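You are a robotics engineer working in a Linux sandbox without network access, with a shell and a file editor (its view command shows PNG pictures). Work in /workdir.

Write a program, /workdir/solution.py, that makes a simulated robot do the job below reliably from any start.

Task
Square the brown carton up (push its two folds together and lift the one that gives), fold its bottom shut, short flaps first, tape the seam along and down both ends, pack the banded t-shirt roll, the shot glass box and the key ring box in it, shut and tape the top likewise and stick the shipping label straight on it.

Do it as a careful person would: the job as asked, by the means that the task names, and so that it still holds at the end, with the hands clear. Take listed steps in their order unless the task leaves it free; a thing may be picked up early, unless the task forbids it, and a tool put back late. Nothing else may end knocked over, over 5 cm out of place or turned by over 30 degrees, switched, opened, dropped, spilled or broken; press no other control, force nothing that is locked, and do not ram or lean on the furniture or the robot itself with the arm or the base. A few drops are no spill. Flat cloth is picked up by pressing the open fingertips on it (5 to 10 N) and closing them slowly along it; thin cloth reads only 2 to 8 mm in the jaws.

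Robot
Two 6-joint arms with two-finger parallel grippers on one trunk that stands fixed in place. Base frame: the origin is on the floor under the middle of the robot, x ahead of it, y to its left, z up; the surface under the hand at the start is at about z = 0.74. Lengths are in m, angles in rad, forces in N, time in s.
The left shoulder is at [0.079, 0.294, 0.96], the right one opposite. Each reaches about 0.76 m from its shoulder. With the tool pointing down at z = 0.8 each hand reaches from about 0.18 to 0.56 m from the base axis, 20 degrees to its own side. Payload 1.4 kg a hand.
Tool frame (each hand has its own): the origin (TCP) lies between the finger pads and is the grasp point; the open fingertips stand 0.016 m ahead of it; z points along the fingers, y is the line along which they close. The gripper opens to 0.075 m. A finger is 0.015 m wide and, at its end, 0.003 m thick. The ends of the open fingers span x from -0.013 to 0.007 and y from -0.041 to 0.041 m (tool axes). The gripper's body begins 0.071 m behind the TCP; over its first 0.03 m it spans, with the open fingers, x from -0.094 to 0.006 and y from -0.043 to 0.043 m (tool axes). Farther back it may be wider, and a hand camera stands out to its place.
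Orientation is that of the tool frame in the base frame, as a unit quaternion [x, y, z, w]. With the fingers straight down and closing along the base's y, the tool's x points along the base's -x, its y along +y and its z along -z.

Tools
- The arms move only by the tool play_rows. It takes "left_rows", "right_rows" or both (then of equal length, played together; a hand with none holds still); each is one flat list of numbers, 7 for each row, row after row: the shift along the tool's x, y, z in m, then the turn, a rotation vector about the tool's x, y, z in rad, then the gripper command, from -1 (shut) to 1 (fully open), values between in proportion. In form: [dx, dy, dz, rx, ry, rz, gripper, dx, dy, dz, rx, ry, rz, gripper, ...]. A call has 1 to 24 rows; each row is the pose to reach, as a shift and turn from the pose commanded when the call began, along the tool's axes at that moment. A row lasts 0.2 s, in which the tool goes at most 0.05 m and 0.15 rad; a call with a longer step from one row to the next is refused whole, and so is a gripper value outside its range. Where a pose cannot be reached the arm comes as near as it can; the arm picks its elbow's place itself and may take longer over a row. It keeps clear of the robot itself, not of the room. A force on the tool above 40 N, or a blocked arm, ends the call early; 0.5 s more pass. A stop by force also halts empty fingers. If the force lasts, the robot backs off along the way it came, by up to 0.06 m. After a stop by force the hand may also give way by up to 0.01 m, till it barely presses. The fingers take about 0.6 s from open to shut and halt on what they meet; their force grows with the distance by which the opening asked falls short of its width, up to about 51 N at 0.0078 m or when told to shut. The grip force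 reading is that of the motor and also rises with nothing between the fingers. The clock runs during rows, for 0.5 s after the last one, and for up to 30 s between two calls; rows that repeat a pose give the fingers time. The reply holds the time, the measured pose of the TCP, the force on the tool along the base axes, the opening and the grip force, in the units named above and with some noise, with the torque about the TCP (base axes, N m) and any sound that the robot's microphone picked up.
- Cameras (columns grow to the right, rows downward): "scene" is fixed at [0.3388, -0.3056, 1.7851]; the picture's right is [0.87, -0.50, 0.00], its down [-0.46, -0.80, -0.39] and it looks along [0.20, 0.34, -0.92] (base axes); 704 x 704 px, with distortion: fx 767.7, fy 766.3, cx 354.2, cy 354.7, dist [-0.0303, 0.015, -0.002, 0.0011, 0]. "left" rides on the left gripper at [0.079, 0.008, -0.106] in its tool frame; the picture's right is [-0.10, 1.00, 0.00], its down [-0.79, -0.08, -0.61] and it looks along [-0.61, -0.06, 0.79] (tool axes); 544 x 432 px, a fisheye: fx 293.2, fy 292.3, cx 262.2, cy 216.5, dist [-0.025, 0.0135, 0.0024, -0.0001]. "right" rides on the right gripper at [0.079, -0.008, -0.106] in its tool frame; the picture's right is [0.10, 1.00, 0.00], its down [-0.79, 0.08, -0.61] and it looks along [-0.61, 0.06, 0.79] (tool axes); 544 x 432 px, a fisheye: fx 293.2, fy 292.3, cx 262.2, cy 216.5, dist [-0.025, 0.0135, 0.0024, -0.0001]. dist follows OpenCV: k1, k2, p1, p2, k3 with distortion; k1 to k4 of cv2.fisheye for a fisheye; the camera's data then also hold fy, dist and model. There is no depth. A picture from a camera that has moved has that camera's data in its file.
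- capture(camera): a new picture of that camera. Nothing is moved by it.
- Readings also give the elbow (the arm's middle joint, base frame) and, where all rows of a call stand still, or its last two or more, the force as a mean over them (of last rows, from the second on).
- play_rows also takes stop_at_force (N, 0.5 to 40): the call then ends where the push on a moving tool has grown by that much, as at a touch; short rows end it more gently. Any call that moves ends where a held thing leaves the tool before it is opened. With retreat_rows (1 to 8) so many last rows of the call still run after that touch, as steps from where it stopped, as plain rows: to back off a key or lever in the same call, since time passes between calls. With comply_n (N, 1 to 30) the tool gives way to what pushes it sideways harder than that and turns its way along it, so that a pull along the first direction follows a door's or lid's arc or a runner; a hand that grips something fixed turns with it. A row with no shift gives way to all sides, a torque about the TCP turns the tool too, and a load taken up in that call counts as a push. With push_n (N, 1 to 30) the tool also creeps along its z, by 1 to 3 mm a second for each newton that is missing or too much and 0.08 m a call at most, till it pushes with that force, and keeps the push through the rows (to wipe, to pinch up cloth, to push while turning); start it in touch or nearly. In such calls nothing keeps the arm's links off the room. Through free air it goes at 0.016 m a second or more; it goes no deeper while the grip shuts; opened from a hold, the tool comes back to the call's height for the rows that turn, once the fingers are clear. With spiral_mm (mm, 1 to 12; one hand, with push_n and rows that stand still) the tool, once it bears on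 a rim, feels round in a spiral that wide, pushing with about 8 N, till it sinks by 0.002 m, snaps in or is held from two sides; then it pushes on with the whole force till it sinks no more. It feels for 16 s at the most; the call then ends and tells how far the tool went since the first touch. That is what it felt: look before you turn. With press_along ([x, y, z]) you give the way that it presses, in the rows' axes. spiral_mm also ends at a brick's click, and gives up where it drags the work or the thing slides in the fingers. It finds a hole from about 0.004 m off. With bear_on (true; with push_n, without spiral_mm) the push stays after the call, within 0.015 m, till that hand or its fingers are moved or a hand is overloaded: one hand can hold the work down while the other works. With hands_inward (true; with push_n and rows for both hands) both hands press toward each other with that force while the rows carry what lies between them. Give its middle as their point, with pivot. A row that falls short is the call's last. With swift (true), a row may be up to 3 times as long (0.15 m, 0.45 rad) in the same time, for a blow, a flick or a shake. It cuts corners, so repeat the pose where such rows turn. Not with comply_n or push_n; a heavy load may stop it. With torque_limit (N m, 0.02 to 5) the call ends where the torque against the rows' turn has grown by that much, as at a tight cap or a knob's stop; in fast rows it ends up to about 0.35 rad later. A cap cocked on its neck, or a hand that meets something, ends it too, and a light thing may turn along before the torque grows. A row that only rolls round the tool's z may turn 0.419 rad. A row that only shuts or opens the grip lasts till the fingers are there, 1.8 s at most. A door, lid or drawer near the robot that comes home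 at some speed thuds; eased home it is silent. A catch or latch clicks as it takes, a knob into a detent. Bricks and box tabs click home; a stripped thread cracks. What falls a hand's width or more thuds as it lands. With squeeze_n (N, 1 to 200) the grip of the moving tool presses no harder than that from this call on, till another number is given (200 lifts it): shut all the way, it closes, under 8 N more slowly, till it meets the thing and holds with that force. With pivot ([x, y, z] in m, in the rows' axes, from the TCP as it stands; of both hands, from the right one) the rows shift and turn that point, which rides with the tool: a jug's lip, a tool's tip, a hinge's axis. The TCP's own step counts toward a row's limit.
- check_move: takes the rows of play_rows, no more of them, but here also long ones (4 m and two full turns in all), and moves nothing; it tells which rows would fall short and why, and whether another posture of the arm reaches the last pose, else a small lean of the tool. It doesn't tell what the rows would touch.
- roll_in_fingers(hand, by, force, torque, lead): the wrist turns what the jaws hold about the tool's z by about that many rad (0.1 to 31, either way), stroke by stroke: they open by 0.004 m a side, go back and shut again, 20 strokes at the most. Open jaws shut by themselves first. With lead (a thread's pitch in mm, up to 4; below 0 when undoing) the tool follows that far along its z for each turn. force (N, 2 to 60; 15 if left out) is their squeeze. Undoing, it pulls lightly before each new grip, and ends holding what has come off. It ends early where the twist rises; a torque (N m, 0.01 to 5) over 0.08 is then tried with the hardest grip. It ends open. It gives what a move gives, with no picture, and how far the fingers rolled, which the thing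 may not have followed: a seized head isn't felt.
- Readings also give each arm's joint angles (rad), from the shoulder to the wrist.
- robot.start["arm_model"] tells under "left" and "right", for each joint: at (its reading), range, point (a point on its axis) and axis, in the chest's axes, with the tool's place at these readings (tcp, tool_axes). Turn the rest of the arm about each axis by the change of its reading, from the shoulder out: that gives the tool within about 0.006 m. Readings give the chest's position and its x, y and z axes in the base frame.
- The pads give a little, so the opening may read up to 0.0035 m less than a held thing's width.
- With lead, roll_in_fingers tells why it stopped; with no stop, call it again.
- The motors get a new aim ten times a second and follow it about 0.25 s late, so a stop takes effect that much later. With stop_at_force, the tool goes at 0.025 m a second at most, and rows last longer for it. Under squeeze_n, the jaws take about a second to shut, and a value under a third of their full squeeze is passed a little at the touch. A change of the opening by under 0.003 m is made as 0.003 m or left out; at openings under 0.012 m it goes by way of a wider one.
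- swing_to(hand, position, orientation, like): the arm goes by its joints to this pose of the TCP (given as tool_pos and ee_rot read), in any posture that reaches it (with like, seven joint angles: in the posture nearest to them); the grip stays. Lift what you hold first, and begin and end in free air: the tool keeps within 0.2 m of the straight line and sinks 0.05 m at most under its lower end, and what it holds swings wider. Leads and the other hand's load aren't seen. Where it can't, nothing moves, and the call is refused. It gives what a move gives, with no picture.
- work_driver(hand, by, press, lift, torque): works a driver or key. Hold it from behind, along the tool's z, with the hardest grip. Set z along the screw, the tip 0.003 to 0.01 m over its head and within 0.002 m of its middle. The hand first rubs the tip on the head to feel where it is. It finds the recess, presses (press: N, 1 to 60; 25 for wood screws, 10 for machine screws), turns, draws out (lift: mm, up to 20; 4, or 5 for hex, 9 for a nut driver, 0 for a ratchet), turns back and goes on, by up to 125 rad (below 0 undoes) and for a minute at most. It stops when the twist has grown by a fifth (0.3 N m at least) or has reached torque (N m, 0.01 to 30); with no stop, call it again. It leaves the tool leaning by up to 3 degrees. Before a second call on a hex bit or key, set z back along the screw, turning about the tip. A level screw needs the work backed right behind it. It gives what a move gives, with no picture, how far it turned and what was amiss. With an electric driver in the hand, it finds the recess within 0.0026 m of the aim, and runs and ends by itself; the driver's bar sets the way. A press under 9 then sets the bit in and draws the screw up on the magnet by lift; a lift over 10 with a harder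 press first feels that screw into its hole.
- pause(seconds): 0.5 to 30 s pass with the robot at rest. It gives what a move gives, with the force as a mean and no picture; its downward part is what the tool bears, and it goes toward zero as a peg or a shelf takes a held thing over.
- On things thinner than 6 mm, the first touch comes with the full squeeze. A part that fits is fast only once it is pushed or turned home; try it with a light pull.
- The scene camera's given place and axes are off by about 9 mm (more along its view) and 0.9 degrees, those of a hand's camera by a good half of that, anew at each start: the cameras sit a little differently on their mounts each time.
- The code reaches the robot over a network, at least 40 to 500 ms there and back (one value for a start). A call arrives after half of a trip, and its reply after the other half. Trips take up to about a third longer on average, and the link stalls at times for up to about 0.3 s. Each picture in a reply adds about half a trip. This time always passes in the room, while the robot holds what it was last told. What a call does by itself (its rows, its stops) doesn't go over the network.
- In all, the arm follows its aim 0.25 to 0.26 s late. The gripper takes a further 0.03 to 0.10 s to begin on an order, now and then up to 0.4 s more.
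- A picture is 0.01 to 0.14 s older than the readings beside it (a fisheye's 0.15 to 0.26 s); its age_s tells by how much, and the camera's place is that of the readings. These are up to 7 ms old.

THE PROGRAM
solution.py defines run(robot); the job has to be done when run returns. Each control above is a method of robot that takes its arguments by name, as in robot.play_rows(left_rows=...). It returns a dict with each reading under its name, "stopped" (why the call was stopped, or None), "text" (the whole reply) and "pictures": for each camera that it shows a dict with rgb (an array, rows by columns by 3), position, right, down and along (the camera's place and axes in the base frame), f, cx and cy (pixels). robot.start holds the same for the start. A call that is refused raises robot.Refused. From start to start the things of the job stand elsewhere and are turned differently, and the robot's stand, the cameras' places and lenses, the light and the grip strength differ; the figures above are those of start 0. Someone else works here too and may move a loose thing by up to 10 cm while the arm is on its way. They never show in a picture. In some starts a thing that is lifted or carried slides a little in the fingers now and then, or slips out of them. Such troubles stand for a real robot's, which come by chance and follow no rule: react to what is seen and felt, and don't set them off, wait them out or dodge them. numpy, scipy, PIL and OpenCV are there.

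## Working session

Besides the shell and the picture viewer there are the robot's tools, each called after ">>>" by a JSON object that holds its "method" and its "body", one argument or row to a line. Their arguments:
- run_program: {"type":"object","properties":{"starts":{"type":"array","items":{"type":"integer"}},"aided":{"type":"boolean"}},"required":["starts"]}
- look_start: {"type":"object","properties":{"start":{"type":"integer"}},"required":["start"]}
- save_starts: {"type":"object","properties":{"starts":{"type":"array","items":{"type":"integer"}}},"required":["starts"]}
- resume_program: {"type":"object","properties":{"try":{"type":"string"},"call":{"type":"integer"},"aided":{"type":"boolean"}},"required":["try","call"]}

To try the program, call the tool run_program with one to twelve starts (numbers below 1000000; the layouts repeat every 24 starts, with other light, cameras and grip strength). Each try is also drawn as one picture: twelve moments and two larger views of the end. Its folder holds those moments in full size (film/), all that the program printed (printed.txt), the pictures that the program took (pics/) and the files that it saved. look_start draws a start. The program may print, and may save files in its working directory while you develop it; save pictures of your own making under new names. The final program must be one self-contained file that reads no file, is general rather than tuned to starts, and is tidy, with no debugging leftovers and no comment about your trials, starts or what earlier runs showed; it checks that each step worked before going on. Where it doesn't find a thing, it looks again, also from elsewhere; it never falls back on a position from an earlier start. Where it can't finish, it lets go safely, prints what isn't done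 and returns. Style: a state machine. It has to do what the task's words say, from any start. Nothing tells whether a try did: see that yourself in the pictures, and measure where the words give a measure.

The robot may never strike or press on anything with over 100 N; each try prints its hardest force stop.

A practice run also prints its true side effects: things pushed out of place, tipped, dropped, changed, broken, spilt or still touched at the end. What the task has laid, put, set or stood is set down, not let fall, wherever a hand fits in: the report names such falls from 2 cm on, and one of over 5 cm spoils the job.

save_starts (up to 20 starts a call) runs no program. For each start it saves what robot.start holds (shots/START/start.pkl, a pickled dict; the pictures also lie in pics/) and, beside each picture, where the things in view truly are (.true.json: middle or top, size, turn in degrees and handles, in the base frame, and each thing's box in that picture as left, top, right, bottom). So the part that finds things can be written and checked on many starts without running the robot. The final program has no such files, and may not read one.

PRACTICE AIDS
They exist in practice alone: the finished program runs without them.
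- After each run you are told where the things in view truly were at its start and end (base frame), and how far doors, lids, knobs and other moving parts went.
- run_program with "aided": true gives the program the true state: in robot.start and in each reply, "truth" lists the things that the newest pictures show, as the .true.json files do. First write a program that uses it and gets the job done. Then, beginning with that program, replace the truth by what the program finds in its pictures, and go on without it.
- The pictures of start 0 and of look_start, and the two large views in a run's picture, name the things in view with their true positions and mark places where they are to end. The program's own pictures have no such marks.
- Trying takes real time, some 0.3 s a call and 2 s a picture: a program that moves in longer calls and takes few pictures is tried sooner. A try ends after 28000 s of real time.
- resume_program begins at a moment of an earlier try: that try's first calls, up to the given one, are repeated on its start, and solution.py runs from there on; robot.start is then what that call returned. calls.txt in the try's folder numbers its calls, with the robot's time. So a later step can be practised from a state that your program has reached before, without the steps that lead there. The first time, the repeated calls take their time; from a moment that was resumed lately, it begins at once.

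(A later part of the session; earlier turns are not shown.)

```bash
cd /workdir; cat src/2_arms.py src/3_things.py
```

```text
# -------------------------------------------------------------------------------------------------------------- arms

UPPER_ARM, FOREARM, FOREARM_BEND, WRIST = 0.264, np.hypot(0.245, 0.06), np.arctan2(0.06, 0.245), 0.074
WRIST_IN_TOOL = np.array([-0.044, 0.0, -0.1663])
FINGERTIP, CAMERA_IN_TOOL = np.array([0.0, 0.0, 0.016]), np.array([0.079, 0.0, -0.106])
DOWN = axes_zx(-UP, -X)
WIDE_OPEN = 0.075
JOINT_LOW = np.array([-2.583, -1.536, 0.035, -1.536, 0.035, -2.059])
JOINT_HIGH = np.array([3.019, 2.059, 3.054, 1.536, 3.107, 2.059])
JOINT_STIFFNESS = np.array([80.0, 80.0, 80.0, 10.0, 10.0, 10.0])
GUARDED_BALLS = np.array([[-0.044, 0, -0.125, 0.071], [-0.044, 0, -0.085, 0.042], [0.085, 0, -0.11, 0.032], [0, 0, 0, 0.035]])
GUARDED_ELBOW = 0.035
STAND = [box(pose(), [-0.3, -0.8, 0.5], [0.16, 0.8, 0.84]), box(pose(), [-0.3, -0.2, 0.5], [0.06, 0.2, 1.5]),
         box(pose(), [0, 0.24, 0.8], [0.098, 0.36, 1.0]), box(pose(), [0, -0.36, 0.8], [0.098, -0.24, 1.0])]
CLUTTER_TOP, TABLE_EDGE = TABLE + 0.075, 0.2
MAP_CORNER, MAP_CELL, MAP_SHAPE = np.array([0.1, -0.75]), 0.005, (160, 300)
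NO_BALLS = np.zeros((0, 4))


def tip(place, axes, point=FINGERTIP):
    """The tool pose that has the given axes and puts a point of the tool, by default the shut fingertips, at a place."""
    return pose(np.asarray(place, float) - axes @ point, axes)


def hand_balls(opening):
    """The gripper as balls (x, y, z, radius) in the tool's frame."""
    w = opening / 2
    finger = np.array([[-0.003, w + 0.002, 0.006, 0.010], [-0.008, w + 0.004, -0.015, 0.014], [-0.028, w + 0.004, -0.018, 0.012],
                       [-0.012, w + 0.007, -0.045, 0.018], [-0.047, w + 0.007, -0.047, 0.018],
                       [-0.018, w + 0.007, -0.078, 0.024], [-0.070, w + 0.007, -0.078, 0.024]])
    body = [[-0.044, 0, -0.088, 0.042], [-0.044, 0, -0.125, 0.055], [0.035, 0, -0.118, 0.018], [0.085, 0, -0.11, 0.03]]
    return np.vstack([finger, finger * [1, -1, 1, 1], body])


class Links:
    """An arm's geometry. The offsets are what its joints truly stand beyond their readings; the shift moves its base."""

    def __init__(self, side, offsets=np.zeros(6), shift=ORIGIN):
        self.side, self.offsets, self.base = side, offsets, np.array([0.06, 0.3 * side, 0.96]) + shift

    def forward(self, q):
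        """The tool's poses and the places of shoulder, elbow, knuckle and wrist, for rows of joint readings."""
        s, q = self.side, q + self.offsets
        azimuth, pitch = -s * q[..., 0:1], q[..., 1:4].sum(-1, keepdims=True) - np.pi / 2
        yaw, roll = s * (q[..., 4:5] - np.pi / 2), -s * q[..., 5:6]
        out = np.concatenate([np.cos(azimuth), np.sin(azimuth), 0 * azimuth], -1)

        def leaning(angle):
            return np.sin(angle) * out + np.cos(angle) * UP

        shoulder = self.base + 0.02 * out
        elbow = shoulder + UPPER_ARM * leaning(q[..., 1:2])
        knuckle = elbow + FOREARM * leaning(q[..., 1:2] + q[..., 2:3] - FOREARM_BEND)
        wrist = knuckle + WRIST * leaning(pitch + np.pi / 2)
        z = np.cos(yaw) * leaning(pitch + np.pi / 2) + np.sin(yaw) * np.cross(UP, out)
        x = -np.cos(roll) * leaning(pitch) - np.sin(roll) * np.cross(z, leaning(pitch))
        T = np.zeros(q.shape[:-1] + (4, 4))
        T[..., :3, :3] = np.stack([x, np.cross(z, x), z], -1)
        T[..., :3, 3] = wrist - T[..., :3, :3] @ WRIST_IN_TOOL
        T[..., 3, 3] = 1
        return T, (shoulder, elbow, knuckle, wrist)

    def solve(self, T):
        """The joint readings for tool poses, and the room left to the nearest limit (rad; below 0 when out of reach)."""
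        s, T = self.side, np.asarray(T)
        x, z = T[..., :3, 0], T[..., :3, 2]
        wrist = T[..., :3, 3] + T[..., :3, :3] @ WRIST_IN_TOOL - self.base
        azimuth = np.arctan2(wrist[..., 1], wrist[..., 0])
        out = np.stack([np.cos(azimuth), np.sin(azimuth), 0 * azimuth], -1)
        yaw = np.arcsin(np.clip((z * np.cross(UP, out)).sum(-1), -1, 1))
        pitch = (np.arctan2(-z[..., 2], (z * out).sum(-1)) + 1.6) % (2 * np.pi) - 1.6
        under = -np.sin(pitch)[..., None] * out - np.cos(pitch)[..., None] * UP
        r, h = (wrist * out).sum(-1) - 0.02 - WRIST * np.cos(pitch), wrist[..., 2] + WRIST * np.sin(pitch)
        far = np.hypot(r, h)
        bend = np.arccos(np.clip((far ** 2 - UPPER_ARM ** 2 - FOREARM ** 2) / (2 * UPPER_ARM * FOREARM), -1, 1))
        lift = np.arctan2(r, h) - np.arctan2(FOREARM * np.sin(bend), UPPER_ARM + FOREARM * np.cos(bend))
        elbow = bend + FOREARM_BEND
        roll = np.arctan2((np.cross(under, x) * z).sum(-1), (under * x).sum(-1))
        q = np.stack([-s * azimuth, lift, elbow, pitch - lift - elbow + np.pi / 2, np.pi / 2 + s * yaw, -s * roll], -1) - self.offsets
        return q, np.minimum(np.minimum(q - JOINT_LOW, JOINT_HIGH - q).min(-1), 12 * (UPPER_ARM + FOREARM - far))

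    def true_pose(self, read):
        """Where the tool is when the robot reads it at a pose."""
        return self.forward(Links(self.side).solve(read)[0])[0]

    def balls(self, q, tool):
        """The centres and radii of the balls that stand for the arm: six up to the knuckle, knuckle, wrist, then the tool's."""
        T, (shoulder, elbow, knuckle, wrist) = self.forward(q)
        links = [(shoulder + elbow) / 2] + [elbow + t * (knuckle - elbow) for t in (0, 0.2, 0.4, 0.6, 0.8, 1)] + [wrist]
        held = tool[:, :3] @ np.swapaxes(T[..., :3, :3], -1, -2) + T[..., None, :3, 3]
        return np.concatenate([np.stack(links, -2), held], -2), np.array([0.05, 0.05, 0.04, 0.04, 0.04, 0.04, 0.06, 0.06, *tool[:, 3]])

    def reach(self, T):
        """The least room to the joints' limits (rad), to the robot's stand and from the camera to the table (0.1 for each cm)."""
        q, room = self.solve(T)
        centres = Links(self.side).balls(q, GUARDED_BALLS)[0][..., 6:, :]
        radii = np.array([0.04, 0.04, *GUARDED_BALLS[:, 3]])
        clear = [(box_distance(centres, b) - radii).min(-1) for b in STAND] + [centres[..., 4, 2] - radii[4] - TABLE]
        return np.minimum(room, 10 * np.min(clear, axis=0))

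    def bearing(self, place):
        return float(np.degrees(np.arctan2(place[1] - self.base[1], place[0] - self.base[0])))


@dataclass
class Room:
    """What an arm has to keep clear of: boxes, a map of the distances to the clutter on the table, and the other arm."""
    boxes: list
    clutter: np.ndarray
    other_arm: tuple = None

    def distances(self, points):
        """The distances of points from the clutter and from each box."""
        cell = np.clip(np.round((points[..., :2] - MAP_CORNER) / MAP_CELL).astype(int), 0, np.array(MAP_SHAPE) - 1)
        clutter = np.hypot(self.clutter[cell[..., 0], cell[..., 1]], np.maximum(points[..., 2] - CLUTTER_TOP, 0))
        return np.stack([clutter] + [box_distance(points, b) for b in self.boxes], -1)

    def clearances(self, arm, q, tool):
        """The least distances of an arm from the table (first), the stand, the things and the other arm."""
        centres, radii = arm.balls(q, tool)
        lower, sizes = centres[..., 4:, :], radii[4:]
        least = [(lower[..., 2] - sizes).min(-1) - TABLE] + [(box_distance(lower[..., 2:, :], b) - sizes[2:]).min(-1) for b in STAND]
        least += list(np.moveaxis((self.distances(lower) - sizes[:, None]).min(-2), -1, 0))
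        if self.other_arm is not None:
            others, other_radii = self.other_arm
            square = (centres ** 2).sum(-1)[..., None] + (others ** 2).sum(-1) - 2 * centres @ others.T
            least.append((np.sqrt(np.maximum(square, 0)) - radii[:, None] - other_radii).min((-1, -2)))
        return np.stack(least, -1)


def ease(arm, poses, room, tool):
    """The room that an arm has at the worst of its poses: to its limits (rad), or to the things (0.1 at a touch, 0.15 for each cm)."""
    clear = room.clearances(arm, arm.solve(poses)[0], tool)[..., 1 + len(STAND):].min((-1, -2))
    return np.minimum(arm.reach(poses).min(-1), 0.1 + 15 * clear)


def choose(arm, poses_for, options, room, tool, cost=lambda *option: 0.0):
    """The option whose poses are easiest, less its cost."""
    options = list(options)
    poses = np.array([poses_for(*option) for option in options])
    in_reach = arm.reach(poses).min(-1)
    score = np.minimum(ease(arm, poses, room, tool), 0.35) + 5 * np.minimum(in_reach - 0.05, 0)
    best = int(np.argmax(score - [cost(*option) for option in options]))
    if in_reach[best] < 0:
        raise Trouble(f"the {arm.name} hand cannot reach")
    return options[best]


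def find_way(arm, start, goal, tool, room, margin):
    """Rows of joint angles that lead from start to goal round the obstacles, and how far they cut into the margin."""
    ends = arm.solve([start, goal])[0]
    tight = np.minimum(room.clearances(arm, ends, tool), margin)
    end_balls = arm.balls(ends, tool)[0]
    t = np.linspace(0, 1, 12, endpoint=False)[:, None]

    def lay(vias):
        knots = [np.broadcast_to(ends[0], vias[:, 0].shape), *np.swapaxes(vias, 0, 1), np.broadcast_to(ends[1], vias[:, 0].shape)]
        return np.concatenate([a[:, None] + t * (b - a)[:, None] for a, b in zip(knots, knots[1:])] + [knots[-1][:, None]], 1)

    def judge(vias):
        q = lay(vias)
        centres = arm.balls(q, tool)[0]
        away = [np.linalg.norm(centres - balls, axis=-1).max(-1)[..., None] for balls in end_balls]
        wanted = np.minimum(margin, np.minimum(*[clear + 0.12 * d for clear, d in zip(tight, away)]))
        cut = np.maximum(wanted - room.clearances(arm, q, tool), 0).max(-1)
        outward = np.stack([np.cos(q[..., 0]), -arm.side * np.sin(q[..., 0])], -1)
        cut = np.maximum(cut, 0.07 - ((centres[..., 7, :2] - arm.base[:2]) * outward).sum(-1))
        steps = np.linalg.norm(np.diff(centres, axis=1), axis=-1).max(-1)
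        carried_high = 3 * (arm.load.weight > 0) * centres[..., -1, 2].max(1)
        return steps.sum(1) + 2 * (steps ** 2).sum(1) + carried_high + 60 * cut.max(1) + 10 * cut.sum(1), cut.max(1)

    def limited(vias):
        return np.clip(vias, np.maximum(JOINT_LOW + 0.06, [-9, -9, 0.55, -9, -9, -9]), JOINT_HIGH - 0.06)

    seeds = [[ends[0] + k / 4 * (ends[1] - ends[0]) for k in (1, 2, 3)]]
    for back, height in ((0.0, 0.05), (0.0, 0.12), (0.05, 0.03), (0.06, 0.1)):
        first, last = arm.solve([raised(backed(T, back), height) for T in (start, goal)])[0]
        seeds += [limited(np.array([first, (first + last) / 2 - [0, lift, 0, -lift, 0, 0], last])) for lift in (0, 0.3)]
    seeds, dice, found = np.array(seeds), np.random.default_rng(0), []
    costs, cuts = judge(seeds)
    for i in np.argsort(costs)[:3]:
        best, cost, cut = seeds[i], costs[i], cuts[i]
        for rounds in range(35):
            if cut < 0.002 and (i == 0 or rounds > 10):
                break
            noise = dice.choice([0.03, 0.08, 0.2, 0.5], (32, 1, 1)) * (dice.normal(size=(32, 1, 6)) + dice.normal(size=(32, 3, 6)))
            tries = limited(best + noise * (dice.random((32, 3, 1)) < 0.6))
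            new_costs, new_cuts = judge(tries)
            k = int(np.argmin(new_costs))
            if new_costs[k] < cost:
                best, cost, cut = tries[k], new_costs[k], new_cuts[k]
        found.append((cut, best))
        if cut < 0.3 * margin:
            break
    cut, best = min(found, key=lambda way: way[0])
    return lay(best[None])[0], cut


def thinned(poses, step=0.04, turn=7.5):
    """The same way in as few rows as the limits of a row allow."""
    fine = [poses[0]]
    for A, B in zip(poses, poses[1:]):
        d, a = apart(A, B)
        n = int(5 * max(d / step, a / turn)) + 1
        fine += [blend(A, B, (i + 1) / n) for i in range(n)]
    rows = [fine[0]]
    for T, following in zip(fine[1:], fine[2:]):
        if not near(rows[-1], following, step, turn):
            rows.append(T)
    return rows[1:] + [fine[-1]]


Load = namedtuple("Load", "balls weight middle point", defaults=(NO_BALLS, 0.0, FINGERTIP, FINGERTIP))
Load.__doc__ = "What a hand holds, in the tool's frame: its shape, weight, centre of mass and the point that does the pushing."


class Arm(Links):
    """An arm that is moved by true tool poses in the base frame, with its give under loads and pushes allowed for."""

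    def __init__(self, rig, name, side):
        super().__init__(side)
        self.rig, self.name, self.other, self.load, self.held = rig, name, None, Load(), None
        self.jaws, self.sent, self.goal, self.push = self.opening, self.read, self.at, ORIGIN

    def take_aim(self):
        """Gives the arm its aim as a pose rather than a step, since a stopped call leaves it unknown."""
        try:
            self.rig.last = self.rig.robot.swing_to(hand=self.name, position=self.sent[:3, 3].tolist(), like=list(self.rig.last[self.name + "_joint angles"]),
                                                    orientation=Rotation.from_matrix(self.sent[:3, :3]).as_quat().tolist())
        except self.rig.robot.Refused:
            self.sent, self.goal, self.push = self.read, self.at, ORIGIN

    def adopt(self, links):
        self.offsets, self.base = links.offsets, links.base
        self.goal = self.true_pose(self.sent)

    @property
    def read(self):
        last = self.rig.last
        return pose(last[self.name + "_tool_pos"], Rotation.from_quat(last[self.name + "_ee_rot"]).as_matrix())

    @property
    def at(self):
        return self.true_pose(self.read)

    @property
    def opening(self):
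        return self.rig.last[self.name + "_finger_gap"]

    @property
    def tool(self):
        return np.vstack([hand_balls(max(self.opening, self.jaws)), self.load.balls])

    def shape(self, T=None):
        return self.balls(self.solve(self.at if T is None else T)[0], self.tool)

    def aim(self, T, push):
        """The pose to ask for so that the tool is at T while it bears its load and exerts the push."""
        q, load = self.solve(T)[0], self.load
        nearby = self.forward(q + np.vstack([np.zeros(6), 1e-5 * np.eye(6)]))[0]
        work = (nearby @ [*load.middle, 1])[:, 2] * load.weight + (nearby @ [*load.point, 1])[:, :3] @ push
        return Links(self.side).forward(q + (work[1:] - work[0]) / 1e-5 / JOINT_STIFFNESS)[0]

    def move(self, way, push=None, **options):
        self.rig.go({self: way}, push=None if push is None else {self: push}, **options)

    def grip(self, width, squeeze=200):
        """Sets the jaws and returns the opening that they come to. A springy thing may halt the call; it is then repeated."""
        goal, self.jaws = self.goal, width
        try:
            self.move(goal, hold=4, squeeze_n=squeeze)
        except Trouble:
            self.move(goal, hold=3, squeeze_n=squeeze)
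        return self.opening

    def settle(self, goal, rounds=1):
        """Takes out what friction and load have left between the tool and a place."""
        for _ in range(rounds):
            miss = goal[:3, 3] - self.at[:3, 3]
            if np.linalg.norm(miss) > 0.0015:
                self.move(moved(self.goal, np.clip(miss, -0.015, 0.015)), step=0.006)

    def travel(self, goal, room, width=None, margin=0.02):
        """Goes to a pose through free air and sets the jaws on the way."""
        if self.reach(goal) < -0.02:
            raise Trouble(f"the {self.name} hand cannot reach")
        if width is not None:
            self.jaws = width
        centres, radii = self.other.shape()
        radii[1:4] += GUARDED_ELBOW
        q, cut = find_way(self, self.goal, goal, self.tool, replace(room, other_arm=(centres, radii)), margin)
        if cut > 0.8 * margin:
            raise Trouble(f"the {self.name} arm finds no free way")
        self.push = ORIGIN
        self.rig.play({self: thinned([self.goal, *self.forward(q[1:-1])[0], goal]) + [goal]})


class Rig:
    """The link to the robot, which plays the moves of one arm or of both."""

    def __init__(self, robot):
        self.robot, self.last, self.sounds = robot, robot.start, []
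        self.arms = left, right = Arm(self, "left", 1.0), Arm(self, "right", -1.0)
        left.other, right.other = right, left

    def play(self, paths, pushes=None, **options):
        """Plays equally long lists of poses, one for each arm that moves."""
        count = len(next(iter(paths.values())))
        pushes = pushes or {arm: [arm.push] * count for arm in paths}
        table, before = [], {arm: arm.sent for arm in paths}
        for k in range(count):
            aims = {arm: arm.aim(paths[arm][k], pushes[arm][k]) for arm in paths}
            n = int(max(max(d / 0.049, a / 8.45) for d, a in (apart(before[arm], aims[arm]) for arm in paths))) + 1
            table += [{arm: blend(before[arm], aims[arm], (i + 1) / n) for arm in paths} for i in range(n)]
            before = aims
        for part in np.array_split(np.arange(len(table)), -(-len(table) // 24)):
            rows = {}
            for arm in paths:
                grip = np.clip(2 * arm.jaws / WIDE_OPEN - 1, -1, 1)
                steps = [inv(arm.sent) @ table[k][arm] for k in part]
                rows[arm.name + "_rows"] = [round(float(v), 6) for D in steps
                                            for v in (*D[:3, 3], *Rotation.from_matrix(D[:3, :3]).as_rotvec(), grip)]
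            try:
                self.last = self.robot.play_rows(**rows, **options)
            except self.robot.Refused as refusal:
                raise Trouble(f"a move was refused: {refusal}") from None
            self.sounds += re.findall(r"\w+", " ".join(re.findall(r"heard: (.*)", self.last["text"])))
            for arm in paths:
                arm.sent, arm.goal, arm.push = table[part[-1]][arm], paths[arm][-1], pushes[arm][-1]
            if trouble := self.last["stopped"] or ("out of reach" in self.last["text"] and "a pose was out of reach"):
                for arm in paths:
                    arm.sent, arm.goal, arm.push = arm.aim(arm.at, ORIGIN), arm.at, ORIGIN
                for arm in self.arms:
                    arm.take_aim()
                raise Trouble(trouble)

    def go(self, ways, step=0.04, turn=8.0, hold=0, push=None, **options):
        """Moves arms together through their poses, by at most `step` and `turn` a row, and adds `hold` rows at rest.

        `push` gives for an arm the force to exert at each of its poses, or one force for all; it stays until changed."""
        push = push or {}
        ways = {arm: np.reshape(ways.get(arm, arm.goal), (-1, 4, 4)) for arm in self.arms if arm in ways or arm in push}
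        legs = max(len(way) for way in ways.values())
        ways = {arm: [arm.goal, *way, *[way[-1]] * (legs - len(way))] for arm, way in ways.items()}
        forces = {arm: [arm.push, *np.broadcast_to(push.get(arm, arm.push), (legs, 3))] for arm in ways}
        paths, pushes = {arm: [] for arm in ways}, {arm: [] for arm in ways}
        for k in range(legs):
            gaps = [apart(way[k], way[k + 1]) for way in ways.values()]
            change = max(np.linalg.norm(f[k + 1] - f[k]) for f in forces.values())
            n = max(1, int(np.ceil(max(change / 3, *(max(d / step, a / turn) for d, a in gaps)) - 1e-6)))
            shares = [(i + 1) / n for i in range(n)] + [1.0] * (hold if k == legs - 1 else 0)
            for arm, way in ways.items():
                paths[arm] += [blend(way[k], way[k + 1], t) for t in shares]
                pushes[arm] += [forces[arm][k] + t * (forces[arm][k + 1] - forces[arm][k]) for t in shares]
        self.play(paths, pushes, **options)

    def picture(self, camera):
        return self.robot.capture(camera=camera)["pictures"][camera]


# ------------------------------------------------------------------------------------------------------------ things

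HALF_LONG, HALF_WIDE, HALF_HIGH, FLAP, BOARD = 0.1067, 0.0767, 0.053, 0.074, 0.0035
SHORT_FLAPS, LONG_FLAPS = (0, 2), (1, 3)
FLAT_SHEAR = 88.0


@dataclass(frozen=True)
class Carton:
    """The carton. Its frame has x along the seam and z out of the end that is being worked on.

    The sides are numbered from +x round by +y. `flaps` and `under` tell how far the flaps at this end and at the other
    are folded in; `shear` is how far the walls are from square."""
    frame: np.ndarray
    shear: float = 0.0
    flaps: tuple = (0.0, 0.0, 0.0, 0.0)
    under: tuple = (0.0, 0.0, 0.0, 0.0)

    @property
    def standing(self):
        return self.frame[2, 2] > 0.7

    def hinge(self, k):
        """The frame of a flap's crease: x along it, y inward, z up the wall."""
        across = np.array([sin(self.shear), cos(self.shear), 0.0])
        sign = 1 if k < 2 else -1
        if k in LONG_FLAPS:
            inside, axes = sign * (HALF_WIDE - BOARD / 2) * across + 0.051 * UP, axes_zy(UP, -sign * Y)
        else:
            inside, axes = sign * (HALF_LONG - BOARD / 2) * X + 0.047 * UP, axes_zx(UP, sign * across)
        return self.frame @ pose(inside - BOARD / 2 * axes[:, 1], axes)

    def flap(self, k, angle=None):
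        return self.hinge(k) @ pose(axes=rot(X, -(self.flaps[k] if angle is None else angle)))

    def folded(self, k, angle):
        return replace(self, flaps=tuple(float(angle) if i == k else a for i, a in enumerate(self.flaps)))

    def at(self, frame):
        return replace(self, frame=frame)

    def reversed(self):
        """The same carton, with the other end as the one that is being worked on."""
        order = (0, 3, 2, 1)
        return Carton(self.frame @ pose(axes=rot(X, 180)), -self.shear, tuple(self.under[k] for k in order),
                      tuple(self.flaps[k] for k in order))

    def boxes(self, skip=None):
        """Its shape as obstacles, which may leave one flap out."""
        half = np.array([HALF_LONG + HALF_WIDE * abs(sin(self.shear)), HALF_WIDE * cos(self.shear)]) + 0.003
        shapes = [box(self.frame, [*-half, -HALF_HIGH - FLAP * cos(min(self.under))], [*half, HALF_HIGH])]
        for k in range(4):
            n = 0.105 if k in LONG_FLAPS else 0.074
            if k != skip:
                shapes.append(box(self.flap(k), [-n, -0.002, 0], [n, 0.002, FLAP]))
        return shapes


def lying(x, y, yaw, shear):
    """The carton on a long wall, with the end that is being worked on to the left of the seam's direction."""
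    axes = rot(UP, yaw) @ np.column_stack([X, -UP, Y])
    return Carton(pose([x, y, TABLE + BOARD + (HALF_WIDE - BOARD / 2) * cos(shear)], axes), shear)


Good = namedtuple("Good", "size hand grip_height squeeze side lean")
GOODS = {"t-shirt roll": Good((0.15, 0.054, 0.04), "left", 0.026, 15, 0.036, 20),
         "shot glass box": Good((0.088, 0.045, 0.045), "right", 0.032, 15, 0.028, 10),
         "key ring box": Good((0.09, 0.05, 0.026), "right", 0.024, 15, 0.028, 6)}
CARTON, GUN, LABEL = "carton", "tape gun", "label"

# The gun's frame is in the middle of its handle, with x toward the head and z up while it lies on its side.
GUN_HEIGHT, GUN_WEIGHT, HANDLE_WIDTH, ROLLER_RADIUS = TABLE + 0.029, 3.8, 0.022, 0.0125
ROLLER, ROLL_TOP, GUN_MIDDLE = np.array([[0.234, -0.033, 0.0], [0.127, 0.027, 0.024], [0.115, 0.01, 0.0]])
TAPE_GRIP = pose([0.045, 0, -0.004], axes_zx(-UP, X))
GUN_BALLS = np.array([[-0.045, 0, 0, 0.02], [-0.015, 0, 0, 0.02], [0.015, 0, 0, 0.02], [0.05, 0, 0, 0.02], [0.127, 0.027, 0, 0.058],
                      [0.1, -0.01, -0.018, 0.014], [0.19, -0.015, 0, 0.026], [0.234, -0.033, 0.014, 0.0135],
                      [0.234, -0.033, -0.014, 0.0135]])

# The label's frame is in its middle, with x away from the end that overhangs the feeder.
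LABEL_HEIGHT, LABEL_LENGTH, LABEL_WIDTH = TABLE + 0.075, 0.114, 0.076
HEIGHTS = {GUN: GUN_HEIGHT, LABEL: LABEL_HEIGHT}


def thing_boxes(name, T):
    """The shape of a loose thing, or of the label with its feeder, at a pose."""
    if name == GUN:
        return [box(T, [-0.06, -0.012, -0.029], [0.06, 0.012, 0.016]), box(T, [0.06, -0.03, -0.029], [0.185, 0.082, 0.029]),
                box(T, [0.18, -0.047, -0.029], [0.248, 0.02, 0.029])]
    if name == LABEL:
        return [box(T, [-0.033, -0.06, -0.075], [0.085, 0.06, 0]), box(T, [-0.057, -0.038, -0.002], [0, 0.038, 0])]
    length, width, height = GOODS[name].size
    return [box(T, [-length / 2, -width / 2, 0], [length / 2, width / 2, height])]
```

```bash
cd /workdir; cat src/5_eyes.py; cat dev/harness.py; cat dev/ed.py; cat dev/pic
```

```text
# ------------------------------------------------------------------------------------------------------------ seeing

def polish(score, start, steps, halvings=4):
    """Climbs from a start to the nearest peak of a score that takes many rows of parameters at once."""
    best, steps = np.array(start, float), np.array(steps, float)
    stencil = grid(*[(0, -1, 1)] * len(best))
    for _ in range(60):
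        tries = best + stencil * steps
        scores = score(tries)
        k = int(np.argmax(scores))
        best = tries[k]
        if k == 0:
            steps, halvings = steps / 2, halvings - 1
            if halvings < 0:
                break
    return best, float(scores[k])


def placed(points, spots):
    """Points of a thing's own frame for each row (x, y, yaw) of spots."""
    x, y, yaw = (spots[:, i, None] for i in range(3))
    a, b, z = points.T
    return np.stack([x + a * cos(yaw) - b * sin(yaw), y + a * sin(yaw) + b * cos(yaw), z + 0 * x], -1)


class Look:
    """How a thing looks from above: points of its top, in its own frame but at their true heights, and their tones."""

    def __init__(self, points, colours, cell=0.004):
        self.points, self.tones, self.cell = points, colours, cell

    @classmethod
    def painted(cls, spacing, *patches):
        """Patches painted one over the other, each (colour, height, x0, x1, y0, y1) or (colour, height, x, y, radius),
        in mm. A colour of None leaves the patch out."""
        points = grid(*[np.arange(-260 + spacing / 2, 260, spacing)] * 2, [0])
        colours, (x, y, _) = np.full((len(points), 3), np.nan), points.T
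        for colour, height, *shape in patches:
            if len(shape) == 3:
                inside = np.hypot(x - shape[0], y - shape[1]) <= shape[2]
            else:
                inside = (shape[0] <= x) & (x <= shape[1]) & (shape[2] <= y) & (y <= shape[3])
            colours[inside], points[inside, 2] = colour or np.nan, height
        used = ~np.isnan(colours[:, 0])
        return cls(points[used] / 1000 + TABLE * UP, tones(colours[used]), max(0.004, 0.002 * spacing))

    def likeness(self, view, points, shown=slice(None)):
        """How well the picture matches at each set of places for the points: 1 if fully, 0 if not at all."""
        seen, wanted = view.sample(view.tones, points[..., shown, :]), self.tones[shown]
        seen, wanted = seen - seen.mean(-2, keepdims=True), wanted - wanted.mean(0)
        return 2 * (seen * wanted).sum((-1, -2)) / ((seen ** 2).sum((-1, -2)) + (wanted ** 2).sum())

    def candidates(self, view, low, high, count=5):
        """The spots between two corners where the thing is most likely to lie."""
        n = int(np.linalg.norm(self.points[:, :2], axis=1).max() / self.cell) + 1
        xs, ys = (np.arange(a - n * self.cell, b + n * self.cell, self.cell / 2) for a, b in zip(low, high))
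        plan = view.sample(view.tones, grid(xs, ys, [np.median(self.points[:, 2])])).reshape(len(xs), len(ys), 3)
        plan = cv2.resize(plan, None, fx=0.5, fy=0.5, interpolation=cv2.INTER_AREA)
        yaws, scores = np.arange(0, 360, 10), []
        for yaw in yaws:
            cells = tuple(np.round(placed(self.points, np.array([[0, 0, yaw]]))[0, :, :2] / self.cell).astype(int).T + n)
            mask, pattern = np.zeros((2 * n + 1,) * 2, np.float32), np.zeros((2 * n + 1,) * 2 + (3,), np.float32)
            np.add.at(mask, cells, 1 / len(self.points))
            np.add.at(pattern, cells, (self.tones - self.tones.mean(0)) / len(self.points))
            means = [cv2.matchTemplate(image, mask, cv2.TM_CCORR) for image in (*cv2.split(plan), (plan ** 2).sum(-1))]
            spread = means[3] - sum(mean ** 2 for mean in means[:3])
            scores.append(2 * cv2.matchTemplate(plan, pattern, cv2.TM_CCORR) / (spread + self.tones.var(0).sum()))
        scores, spots = np.array(scores), []
        for _ in range(count):
            k, i, j = np.unravel_index(np.argmax(scores), scores.shape)
            spots.append((low[0] + i * self.cell, low[1] + j * self.cell, yaws[k]))
            scores[np.abs(wrapped(yaws - yaws[k])) < 60, max(i - 5, 0):i + 6, max(j - 5, 0):j + 6] = -1
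        return np.array(spots)

    def fit(self, view, spot, least_shown):
        """The spot (x, y, yaw) nearby that matches best, and its likeness, if enough of the thing is in sight."""
        shown = view.shows(placed(self.points, np.array([spot]))[0])
        if shown.mean() < least_shown:
            return None, -1.0
        return polish(lambda spots: self.likeness(view, placed(self.points, spots), shown), spot, (0.003, 0.003, 4))

    def find(self, view, low=(0.18, -0.55), high=(0.78, 0.62)):
        return max((self.fit(view, spot, 0.88) for spot in self.candidates(view, low, high)), key=lambda match: match[1])


GREY, WHITE, DARK, RED, AMBER, BROWN = (140, 140, 140), (190, 190, 190), (42, 43, 47), (160, 52, 48), (150, 95, 42), (150, 116, 80)
LOOKS = {
    "t-shirt roll": Look.painted(2.5, (GREY, 20, -88, 88, -39, 39), (None, 0, -81, 81, -32, 32), (DARK, 36, -73, 73, -22, 22),
                         ((190, 150, 105), 38, -25, 25, -22, 22), ((215, 210, 210), 40, -16, 16, -11, 11), ((220, 125, 70), 40, 0, 0, 9)),
    "shot glass box": Look.painted(1.5, (WHITE, 45, -43, 43, -21, 21), ((145, 175, 187), 45, -37, -1, 5, 14), ((115, 155, 180), 45, -37, -1, -5, 5),
                           ((110, 125, 165), 45, -37, -1, -15, -5), ((130, 130, 133), 45, 9, 37, 1, 9), ((130, 130, 133), 45, 7, 39, -9, -1)),
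    "key ring box": Look.painted(1.5, ((200, 165, 190), 26, -44, 44, -24, 24), ((195, 90, 145), 26, -17, 0, 16), ((205, 175, 75), 26, -17, 0, 6),
                         ((135, 112, 132), 26, 15, 38, 1, 11), ((135, 112, 132), 26, 13, 40, -11, -1)),
    GUN: Look.painted(3, (GREY, 25, -75, 55, -33, 33), (None, 0, -68, 60, -22, 22), (RED, 44, -58, 58, -10, 10), (AMBER, 53, 127, 27, 52),
              (RED, 55, 127, 27, 37), (DARK, 56, 234, -33, 10)),
    LABEL: Look.painted(2, (DARK, 75, -30, 80, -56, 56), (WHITE, 75, -57, 57, -38, 38), ((115, 115, 115), 75, -45, -21, -26, 26),
                ((155, 155, 155), 75, 10, 50, -15, 33))}
FLAT_LOOK = Look.painted(4, (GREY, 5, -205, 205, -147, 147), (BROWN, 8, -182, 182, -125, 125), ((70, 55, 40), 10, 28, 32, -122, -52),
                 ((70, 55, 40), 10, 28, 32, 52, 122))


PRINT_LOOK = Look.painted(1.5, (WHITE, 0, -38, 36, -34, 34), ((115, 115, 115), 0, -38, -21, -26, 26),
                          *[((140, 140, 140), 0, x - 1.6, x + 1.6, low, 31) for x, low in ((-6, -30), (3, -32), (14, -10), (21, -30), (28, -6))])


def find_thing(view, name, was=None):
    """The pose of a loose thing, within a hand's length of where it was if that is given."""
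    spot, likeness = LOOKS[name].find(view, *([] if was is None else [was[:2, 3] - 0.15, was[:2, 3] + 0.15]))
    return level(spot[0], spot[1], HEIGHTS.get(name, TABLE), spot[2]) if likeness > 0.74 else None


def still_there(view, name, place):
    """Whether the part of a thing that is in sight shows at the given place."""
    spot, likeness = LOOKS[name].fit(view, (*place[:2, 3], yaw_of(place)), 0.4)
    return likeness > 0.62 and near(level(spot[0], spot[1], place[2, 3], spot[2]), place, 0.008, 6)


def find_flat(view):
    spot, likeness = FLAT_LOOK.find(view, (0.25, -0.2), (0.68, 0.3))
    return lying(*spot, FLAT_SHEAR) if likeness > 0.5 else None


def label_error(view, frame):
    """How the label's print is shifted and turned from a frame in its plane."""
    frame = frame @ pose(-TABLE * UP)
    shown = ~view.outside(apply(frame, PRINT_LOOK.points))

    def likeness(spots):
        return PRINT_LOOK.likeness(view, apply(frame, placed(PRINT_LOOK.points, spots)), shown)

    if shown.mean() < 0.8:
        return None
    spots = grid(np.arange(-0.018, 0.019, 0.002), np.arange(-0.02, 0.021, 0.008), range(-20, 21, 4))
    spot, score = polish(likeness, spots[np.argmax(likeness(spots))], (0.001, 0.002, 1))
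    note("label print", 1000 * spot[:2], spot[2], score)
    return level(*spot[:2], 0, spot[2]) if score > 0.45 else None


def gun_grip(view, tool):
    """The grip on the gun, which may have slid and turned between the pads, from the amber roll under the hand's camera."""
    gun, ring = tool @ inv(TAPE_GRIP), np.array([heading(a) for a in range(0, 360, 6)])

    def slip(x, y, turn):
        return pose(TAPE_GRIP[:3, 3] + [x, y, 0], rot(Y, turn)) @ pose(-TAPE_GRIP[:3, 3])

    def contrast(slips, width):
        circles = ROLL_TOP + ring[:, None] * np.array([[0.0535 - width], [0.0535 + width]])
        points = np.array([apply(gun @ slip(*numbers), circles) for numbers in slips])
        yellow, shown = view.sample(view.tones, points)[..., 2], ~view.outside(points, 12).any(-1)
        return (np.clip(yellow[..., 0] - yellow[..., 1], -0.3, 0.8) * shown).sum(-1) / (shown.sum(-1) + 3)

    slips = grid(np.linspace(-0.018, 0.018, 13), (-0.002, 0.001), range(-15, 16, 3))
    best = slips[np.argmax(contrast(slips, 0.002))]
    for width in (0.001, 0.0005, 0.00025):
        best, score = polish(lambda tries: contrast(tries, width), best, (width, width, 1000 * width), 3)
    if score < 0.25:
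        raise Trouble("the tape gun does not sit in the hand as it should")
    return inv(slip(*best)) @ TAPE_GRIP


def clutter_map(views, boxes):
    """For each cell of the table, the distance to the nearest cell that no view shows bare or under one of the boxes."""
    cells = grid(*[corner + MAP_CELL * np.arange(n) for corner, n in zip(MAP_CORNER, MAP_SHAPE)], [TABLE])
    bare, known = np.zeros(len(cells), bool), np.zeros(len(cells), bool)
    for view in views:
        light = cv2.GaussianBlur(np.log(view.rgb.astype(np.float32).mean(-1) + 8), (0, 0), 1.0)
        slope = np.hypot(cv2.Sobel(light, -1, 1, 0), cv2.Sobel(light, -1, 0, 1)) / 8
        shown, brightness = view.shows(cells), view.sample(light, cells)
        smooth = shown & (view.sample(cv2.dilate(slope, np.ones((3, 3))), cells) < 0.09)
        bare |= smooth & (brightness > np.percentile(brightness[smooth], 70) - 0.85)
        known |= np.any([view.behind(cells, shape, 0.014) for shape in boxes], 0) & ~view.outside(cells)
    free = (bare | known | (cells[:, 0] < TABLE_EDGE + 0.02)).reshape(MAP_SHAPE).astype(np.uint8)
    _, islands, sizes, _ = cv2.connectedComponentsWithStats(1 - free)
    free[sizes[islands, cv2.CC_STAT_AREA] < 12] = 1
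    return cv2.distanceTransform(free, cv2.DIST_L2, 5) * MAP_CELL




# =============================== DEV HARNESS ===============================
import json, time, pickle, base64, os, sys, traceback
np.set_printoptions(precision=3, suppress=True, linewidth=220)
RESUME, DRY, STOP_AT, USE_TRUTH, CHECKS = None, False, None, set(), True
_log = None
def note(*a):
    global _log
    if DRY: return print("   ", *a)
    _log = _log or open("log.txt", "a")
    print(*[round(x, 4) if isinstance(x, float) else x for x in a], file=_log, flush=True)
class Counted:
    def __init__(self, robot, n=0):
        self._r = robot; self.n = n; self.start = robot.start; self.Refused = robot.Refused; self.truth = {}; self.truth_list = []
    def __getattr__(self, k):
        f = getattr(self._r, k)
        def call(**kw):
            self.n += 1
            out = f(**kw)
            if k == "capture":
                self.truth_list = out.get("truth") or []
                self.truth = {t["name"].replace("brown carton ", ""): t for t in self.truth_list}
            elif not DRY:
                for l in out["text"].split("\n"):
                    if l and not l.startswith(("time", "left_", "right_", "chest", "left joints", "right joints", "stops so far")): note("   >> #%d" % self.n, l[:130])
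                with open("moves.txt", "a") as m:
                    for h in ("left", "right"):
                        if h + "_rows" in kw:
                            A = getattr(JOB, h); T = A.true_pose(pose(out[h + "_tool_pos"], Rotation.from_quat(out[h + "_ee_rot"]).as_matrix()))
                            print("#%d" % self.n, JOB.state, where().split(":")[0], h[0], len(kw[h + "_rows"]) // 7, "at", (1000 * T[:3, 3]).round().astype(int), "F", np.round(out[h + "_force"]).astype(int), "q", np.round(out[h + "_joint angles"], 2), "gap", out[h + "_finger_gap"], file=m)
            return out
        return call
TRUE_NAME = {"t-shirt roll": "banded t-shirt roll", "shot glass box": "shot glass box", "key ring box": "key ring box", GUN: "red tape gun", LABEL: "shipping label"}
WALLS = ("left", "back", "right", "front")
def true_carton(T, guess=None):
    w = [T[n]["now"] for n in ("left wall", "right wall") if n in T] + [180 - T[n]["now"] for n in ("back wall",) if n in T]
    if not w and guess is None: return None
    def fit(shear):
        c = Carton(np.eye(4), shear); a, b = [], []
        for k, n in enumerate(WALLS):
            p = c.hinge(k)[:3, 3]
            for name, q, key in ((n + " top flap", p, "pivot"), (n + " bottom flap", p * [1, 1, -1], "pivot"), ("brown carton" if k == 3 else n + " wall", p * [1, 1, 0], "centre")):
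                if name in T: a.append(q); b.append(T[name][key])
        a, b = np.array(a), np.array(b)
        if len(a) < 3 or np.linalg.svd(a - a.mean(0))[1][1] < 0.02: return None
        R = Rotation.align_vectors(b - b.mean(0), a - a.mean(0))[0].as_matrix()
        return pose(b.mean(0) - R @ a.mean(0), R)
    if not w and not guess.standing: return None
    shear = w[0] - 90 if w else 0.0
    K = fit(shear)
    if K is None: return None
    c = Carton(K, shear, *[tuple(T.get("%s %s flap" % (n, e), {}).get("now", np.nan) for n in WALLS) for e in ("top", "bottom")])
    if guess is None: return c.reversed()
    half = lambda c: Carton(c.frame @ pose(axes=rot(UP, 180)), c.shear, c.flaps[2:] + c.flaps[:2], c.under[2:] + c.under[:2])
    c = min((c, half(c), c.reversed(), half(c.reversed())), key=lambda c: apart(c.frame, guess.frame)[1])
    fill = lambda a, b: tuple(float(y if np.isnan(x) else x) for x, y in zip(a, b))
    return replace(c, flaps=fill(c.flaps, guess.flaps), under=fill(c.under, guess.under))
def tidy_carton(c):
    if c is None: return None
    F = c.frame
    if c.standing: return c.at(level(*F[:3, 3], yaw_of(F)))
    return lying(*F[:2, 3], yaw_of(F), c.shear)
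def true_thing(T, name, was=None):
    t = T.get(TRUE_NAME[name])
    if t is None: return None
    if name == GUN: return level(*t["handles"][0][:2], GUN_HEIGHT, t["yaw"])
    if name == LABEL: return level(*t["centre"][:2], LABEL_HEIGHT, t["yaw"] + 90)
    yaw = t["yaw"] if was is None else yaw_of(was) + wrapped(t["yaw"] - yaw_of(was), 180)
    return level(*t["centre"][:2], TABLE, yaw)
def true_gun(T, nominal):
    t = T.get("red tape gun")
    if not t: return None
    h, c = np.array(t["handles"][0]), np.array(t["centre"])
    R = Rotation.align_vectors([unit(c - h)], [unit(nominal[:3, :3] @ [0.0935, 0.0175, 0])])[0].as_matrix()
    return pose(h, R @ nominal[:3, :3])
def show_carton(c):
    return "None" if c is None else "c %s yaw %.1f up %.2f shear %.0f flaps %s" % (c.frame[:3, 3], yaw_of(c.frame), c.frame[2, 2], c.shear, np.round(c.flaps))
def show_pose(T): return "None" if T is None else "%s yaw %.1f" % (T[:3, 3], yaw_of(T))
def versus(a, b):
    if isinstance(a, Carton): return "%s shear %.0f flaps %s" % (versus(a.frame, b.frame), a.shear - b.shear, np.round(np.subtract(a.flaps, b.flaps)))
    return "%s %.1f" % ((1000 * (a - b)[:3, 3]).round(1), wrapped(yaw_of(a) - yaw_of(b), 180))
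def plain(x): return ("carton", x.frame, x.shear, x.flaps, x.under) if isinstance(x, Carton) else x
def record(kind, view, *args):
    if DRY: return
    with open("views.pkl", "ab") as f:
        pickle.dump(dict(kind=kind, n=view.n, camera=view.name, state=JOB.state, done=JOB.steps_done, truth=view.truth_list, blockers=view.blockers,
                         correction=inv(view.given) @ view.pose, args=[plain(a) for a in args], at={a.name: a.at for a in JOB.arms}, read={a.name: a.read for a in JOB.arms},
                         opening={a.name: a.opening for a in JOB.arms}, held={a.name: a.held and tuple(a.held) for a in JOB.arms}, places=JOB.places, carton=plain(JOB.carton)), f)
def _tag(view, name):
    r = JOB.rig.robot; view.truth, view.truth_list, view.n, view.name = r.truth, r.truth_list, r.n, name
    record("view", view); return view
_scene, _wrist = Eyes.scene, Eyes.hand
Eyes.scene = lambda self: _tag(_scene(self), "scene")
Eyes.hand = lambda self, arm: _tag(_wrist(self, arm), arm.name)
_still = still_there
def still_there(view, name, place):
    record("still_there", view, name, place)
    spot, likeness = LOOKS[name].fit(view, (*place[:2, 3], yaw_of(place)), 0.4)
    note("  #%d %s still_there" % (view.n, view.name), name, round(likeness, 2), None if spot is None else ((spot - [*place[:2, 3], yaw_of(place)]) * [1000, 1000, 1]).round(1))
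    return DRY or _still(view, name, place)
_real = {n: globals().get(n) for n in ("find_flat", "find_carton", "find_thing", "gun_grip", "label_error")}
def _both(key, name, view, args, true, show):
    record(name, view, *args)
    found, t0 = None, time.process_time()
    if _real[name] and key not in USE_TRUTH: found = _real[name](view, *args)
    head = ["  #%d %s %s" % (view.n, view.name, name), *[a for a in args if isinstance(a, str)]]
    if key in USE_TRUTH:
        if not DRY: note(*head, "true:", show(true))
        return true
    note(*head, show(found), *(["| off", versus(found, true)] if true is not None and found is not None and not DRY else []), "(%.1fs)" % (time.process_time() - t0))
    return found
def find_flat(view, *a): return _both("flat", "find_flat", view, a, tidy_carton(true_carton(view.truth)), show_carton)
def find_carton(view, guess, *a): return _both("carton", "find_carton", view, (guess, *a), tidy_carton(true_carton(view.truth, guess)), show_carton)
def find_thing(view, name, was=None, *a): return _both("thing", "find_thing", view, (name, was, *a), true_thing(view.truth, name, was), show_pose)
def gun_grip(view, tool):
    record("gun_grip", view, tool)
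    g = TAPE_GRIP if DRY else _real["gun_grip"](view, tool)
    note("  #%d gun_grip: roller off" % view.n, (1000 * (apply(TAPE_GRIP @ inv(g), ROLLER) - ROLLER)).round(1))
    return g
def label_error(view, frame):
    record("label_error", view, frame)
    return np.eye(4) if DRY else _real["label_error"](view, frame)
_seam = seam_taped
def seam_taped(view, carton): return 1.0 if DRY else _seam(view, carton)
def check(tag, S=None):
    if DRY or not CHECKS: return
    view = JOB.eyes.scene(); record("check", view, tag, JOB.carton)
    T = view.truth
    if not T: return note("  check", tag, "#%d" % view.n)
    c = true_carton(T, JOB.carton); extra = ""
    if S is not None and c is not None and JOB.left.held:
        G = true_gun(T, JOB.left.at @ inv(JOB.left.held.grip))
        if G is not None: extra = "true roller %s" % np.round(1000 * apply(inv(raised(c.frame, HALF_HIGH)) @ G, ROLLER))
    note("  check", tag, "#%d" % view.n, show_carton(c), extra)
def where():
    f, out = sys._getframe(), []
    while f and f.f_code.co_name != JOB.state: out.append(f.f_code.co_name); f = f.f_back
    return "%s:%s" % (f and f.f_lineno, "<".join(n for n in out[2:] if n not in ("go", "move", "play", "_play_dbg", "_ideal", "dry_check"))[-40:])
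_play = Rig.play
def _play_dbg(self, paths, pushes=None, **o):
    for h, p in paths.items():
        r = h.reach(np.array(p))
        if r.min() < 0.02: note("!!REACH", JOB.state, where(), h.name, round(r.min(), 2), h.solve(p[int(np.argmin(r))])[0], p[int(np.argmin(r))][:3, 3])
    if DRY: dry_check(self, paths)
    return _play(self, paths, pushes, **o)
Rig.play = _play_dbg
class Stop(Exception): pass
def snapshot(job):
    d = {k: plain(v) for k, v in vars(job).items() if k not in ("rig", "eyes", "view", "setbacks", "arms", "left", "right")}
    d["clutter"] = job.clutter.astype(np.float16)
    arms = [dict({k: v for k, v in vars(a).items() if k not in ("rig", "other")}, load=tuple(a.load), held=a.held and tuple(a.held)) for a in job.arms]
    v = job.eyes.last
    cam = v and dict(position=v.given[:3, 3], right=v.given[:3, 0], down=v.given[:3, 1], along=v.given[:3, 2], f=v.focal[0], fy=v.focal[1], cx=v.centre[0], cy=v.centre[1], dist=list(v.lens), shape=v.rgb.shape)
    return dict(n=job.rig.robot.n, job=d, arms=arms, last={k: v for k, v in job.rig.last.items() if k not in ("pictures", "truth", "arm_model")}, cam=cam, numbers=job.eyes.calibration.numbers)
def restore(job, d):
    for k, v in d["job"].items(): setattr(job, k, Carton(*v[1:]) if isinstance(v, tuple) and v and isinstance(v[0], str) and v[0] == "carton" else v)
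    job.clutter = job.clutter.astype(float); job.rig.robot.n = d["n"]; job.eyes.calibration = Calibration(d["numbers"])
    for a, v in zip(job.arms, d["arms"]): vars(a).update(v, load=Load(*v["load"]), held=v["held"] and Held(*v["held"]))
    if d["cam"]: job.eyes.last = job.eyes.calibration.correct(View(dict(d["cam"], rgb=np.zeros(d["cam"]["shape"]))))
_step = Job.step
def _step_dbg(self):
    n = self.rig.robot.n
    if not DRY: pickle.dump(snapshot(self), open("ck_%04d_%s.pkl" % (n, self.state), "wb"))
    if STOP_AT and (self.state, self.steps_done) == STOP_AT or self.state == STOP_AT: raise Stop()
    note("== %s #%d t=%.0f" % (self.state, n, self.rig.last["time"]))
    try: _step(self)
    except Trouble as t:
        note("** TROUBLE", self.state, "#%d" % self.rig.robot.n, str(t)[:200], ["%s:%d" % (f.name, f.lineno) for f in traceback.extract_tb(sys.exc_info()[2])][2:5]); self.troubles = getattr(self, "troubles", 0) + 1
        if self.troubles > MAX_TROUBLES: check("trouble"); raise Stop()
        raise
Job.step = _step_dbg
MAX_TROUBLES = 99
def run(robot):
    global JOB
    counted = Counted(robot)
    if RESUME:
        d = pickle.loads(base64.b64decode(RESUME)); counted.start = d["last"]
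    JOB = Job(counted)
    if RESUME: restore(JOB, d)
    try: JOB.run()
    except Stop: pass
    except Exception: note(traceback.format_exc()); raise
    note("== END", JOB.state, "#%d t=%.0f" % (counted.n, JOB.rig.last["time"]))

def at_state(name):
    global restore
    r = restore
    def restore(job, d): r(job, d); job.state = name
import glob
def sub(a,b,n=1):
    fs=[f for f in sorted(glob.glob('/workdir/src/*.py'))+['/workdir/dev/harness.py'] if a in open(f).read()]
    assert len(fs)==1,(len(fs),a[:80]); s=open(fs[0]).read(); assert n is None or s.count(a)==n,(s.count(a),a[:80]); open(fs[0],'w').write(s.replace(a,b))
def between(a,z,b):
    fs=[f for f in sorted(glob.glob('/workdir/src/*.py')) if a in open(f).read()]
    assert len(fs)==1,(len(fs),a[:80]); s=open(fs[0]).read(); assert s.count(a)==1,a; i=s.index(a); j=s.index(z,i) if z else len(s); open(fs[0],'w').write(s[:i]+b+s[j:])
#!/usr/bin/env python3
# pic run cols scale call... -> tmp/a.png ; scene pictures are cropped to the work area
import sys
exec(open('/workdir/dev/lib.py').read())
run=sys.argv[1]; d=[x for x in glob.glob('/workdir/runs/%03d_*'%int(run.split(':')[0])) if ':' not in run or x.endswith('start'+run.split(':')[1])][0]
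R={r['n']:r for r in records(d) if r['kind']=='view'}; ims=[]; sc=float(sys.argv[3])
for n in sys.argv[4:]:
    r=R[int(n)]; v=view_of(r); im=v.rgb
    if r['camera']=='scene':
        c=r['carton']; u=v.project(c[1][:3,3] if c else [0.42,0.03,0.8]).astype(int); h=int(globals().get('H',150))
        im=im[max(u[1]-h,0):u[1]+h,max(u[0]-h,0):u[0]+h]
    else: im=cv2.resize(im[::-1,::-1],None,fx=0.6,fy=0.6,interpolation=cv2.INTER_AREA)
    ims.append(label_im(cv2.resize(im,None,fx=sc,fy=sc,interpolation=cv2.INTER_CUBIC),n))
sheet('a',ims,int(sys.argv[2]),0.8)
```

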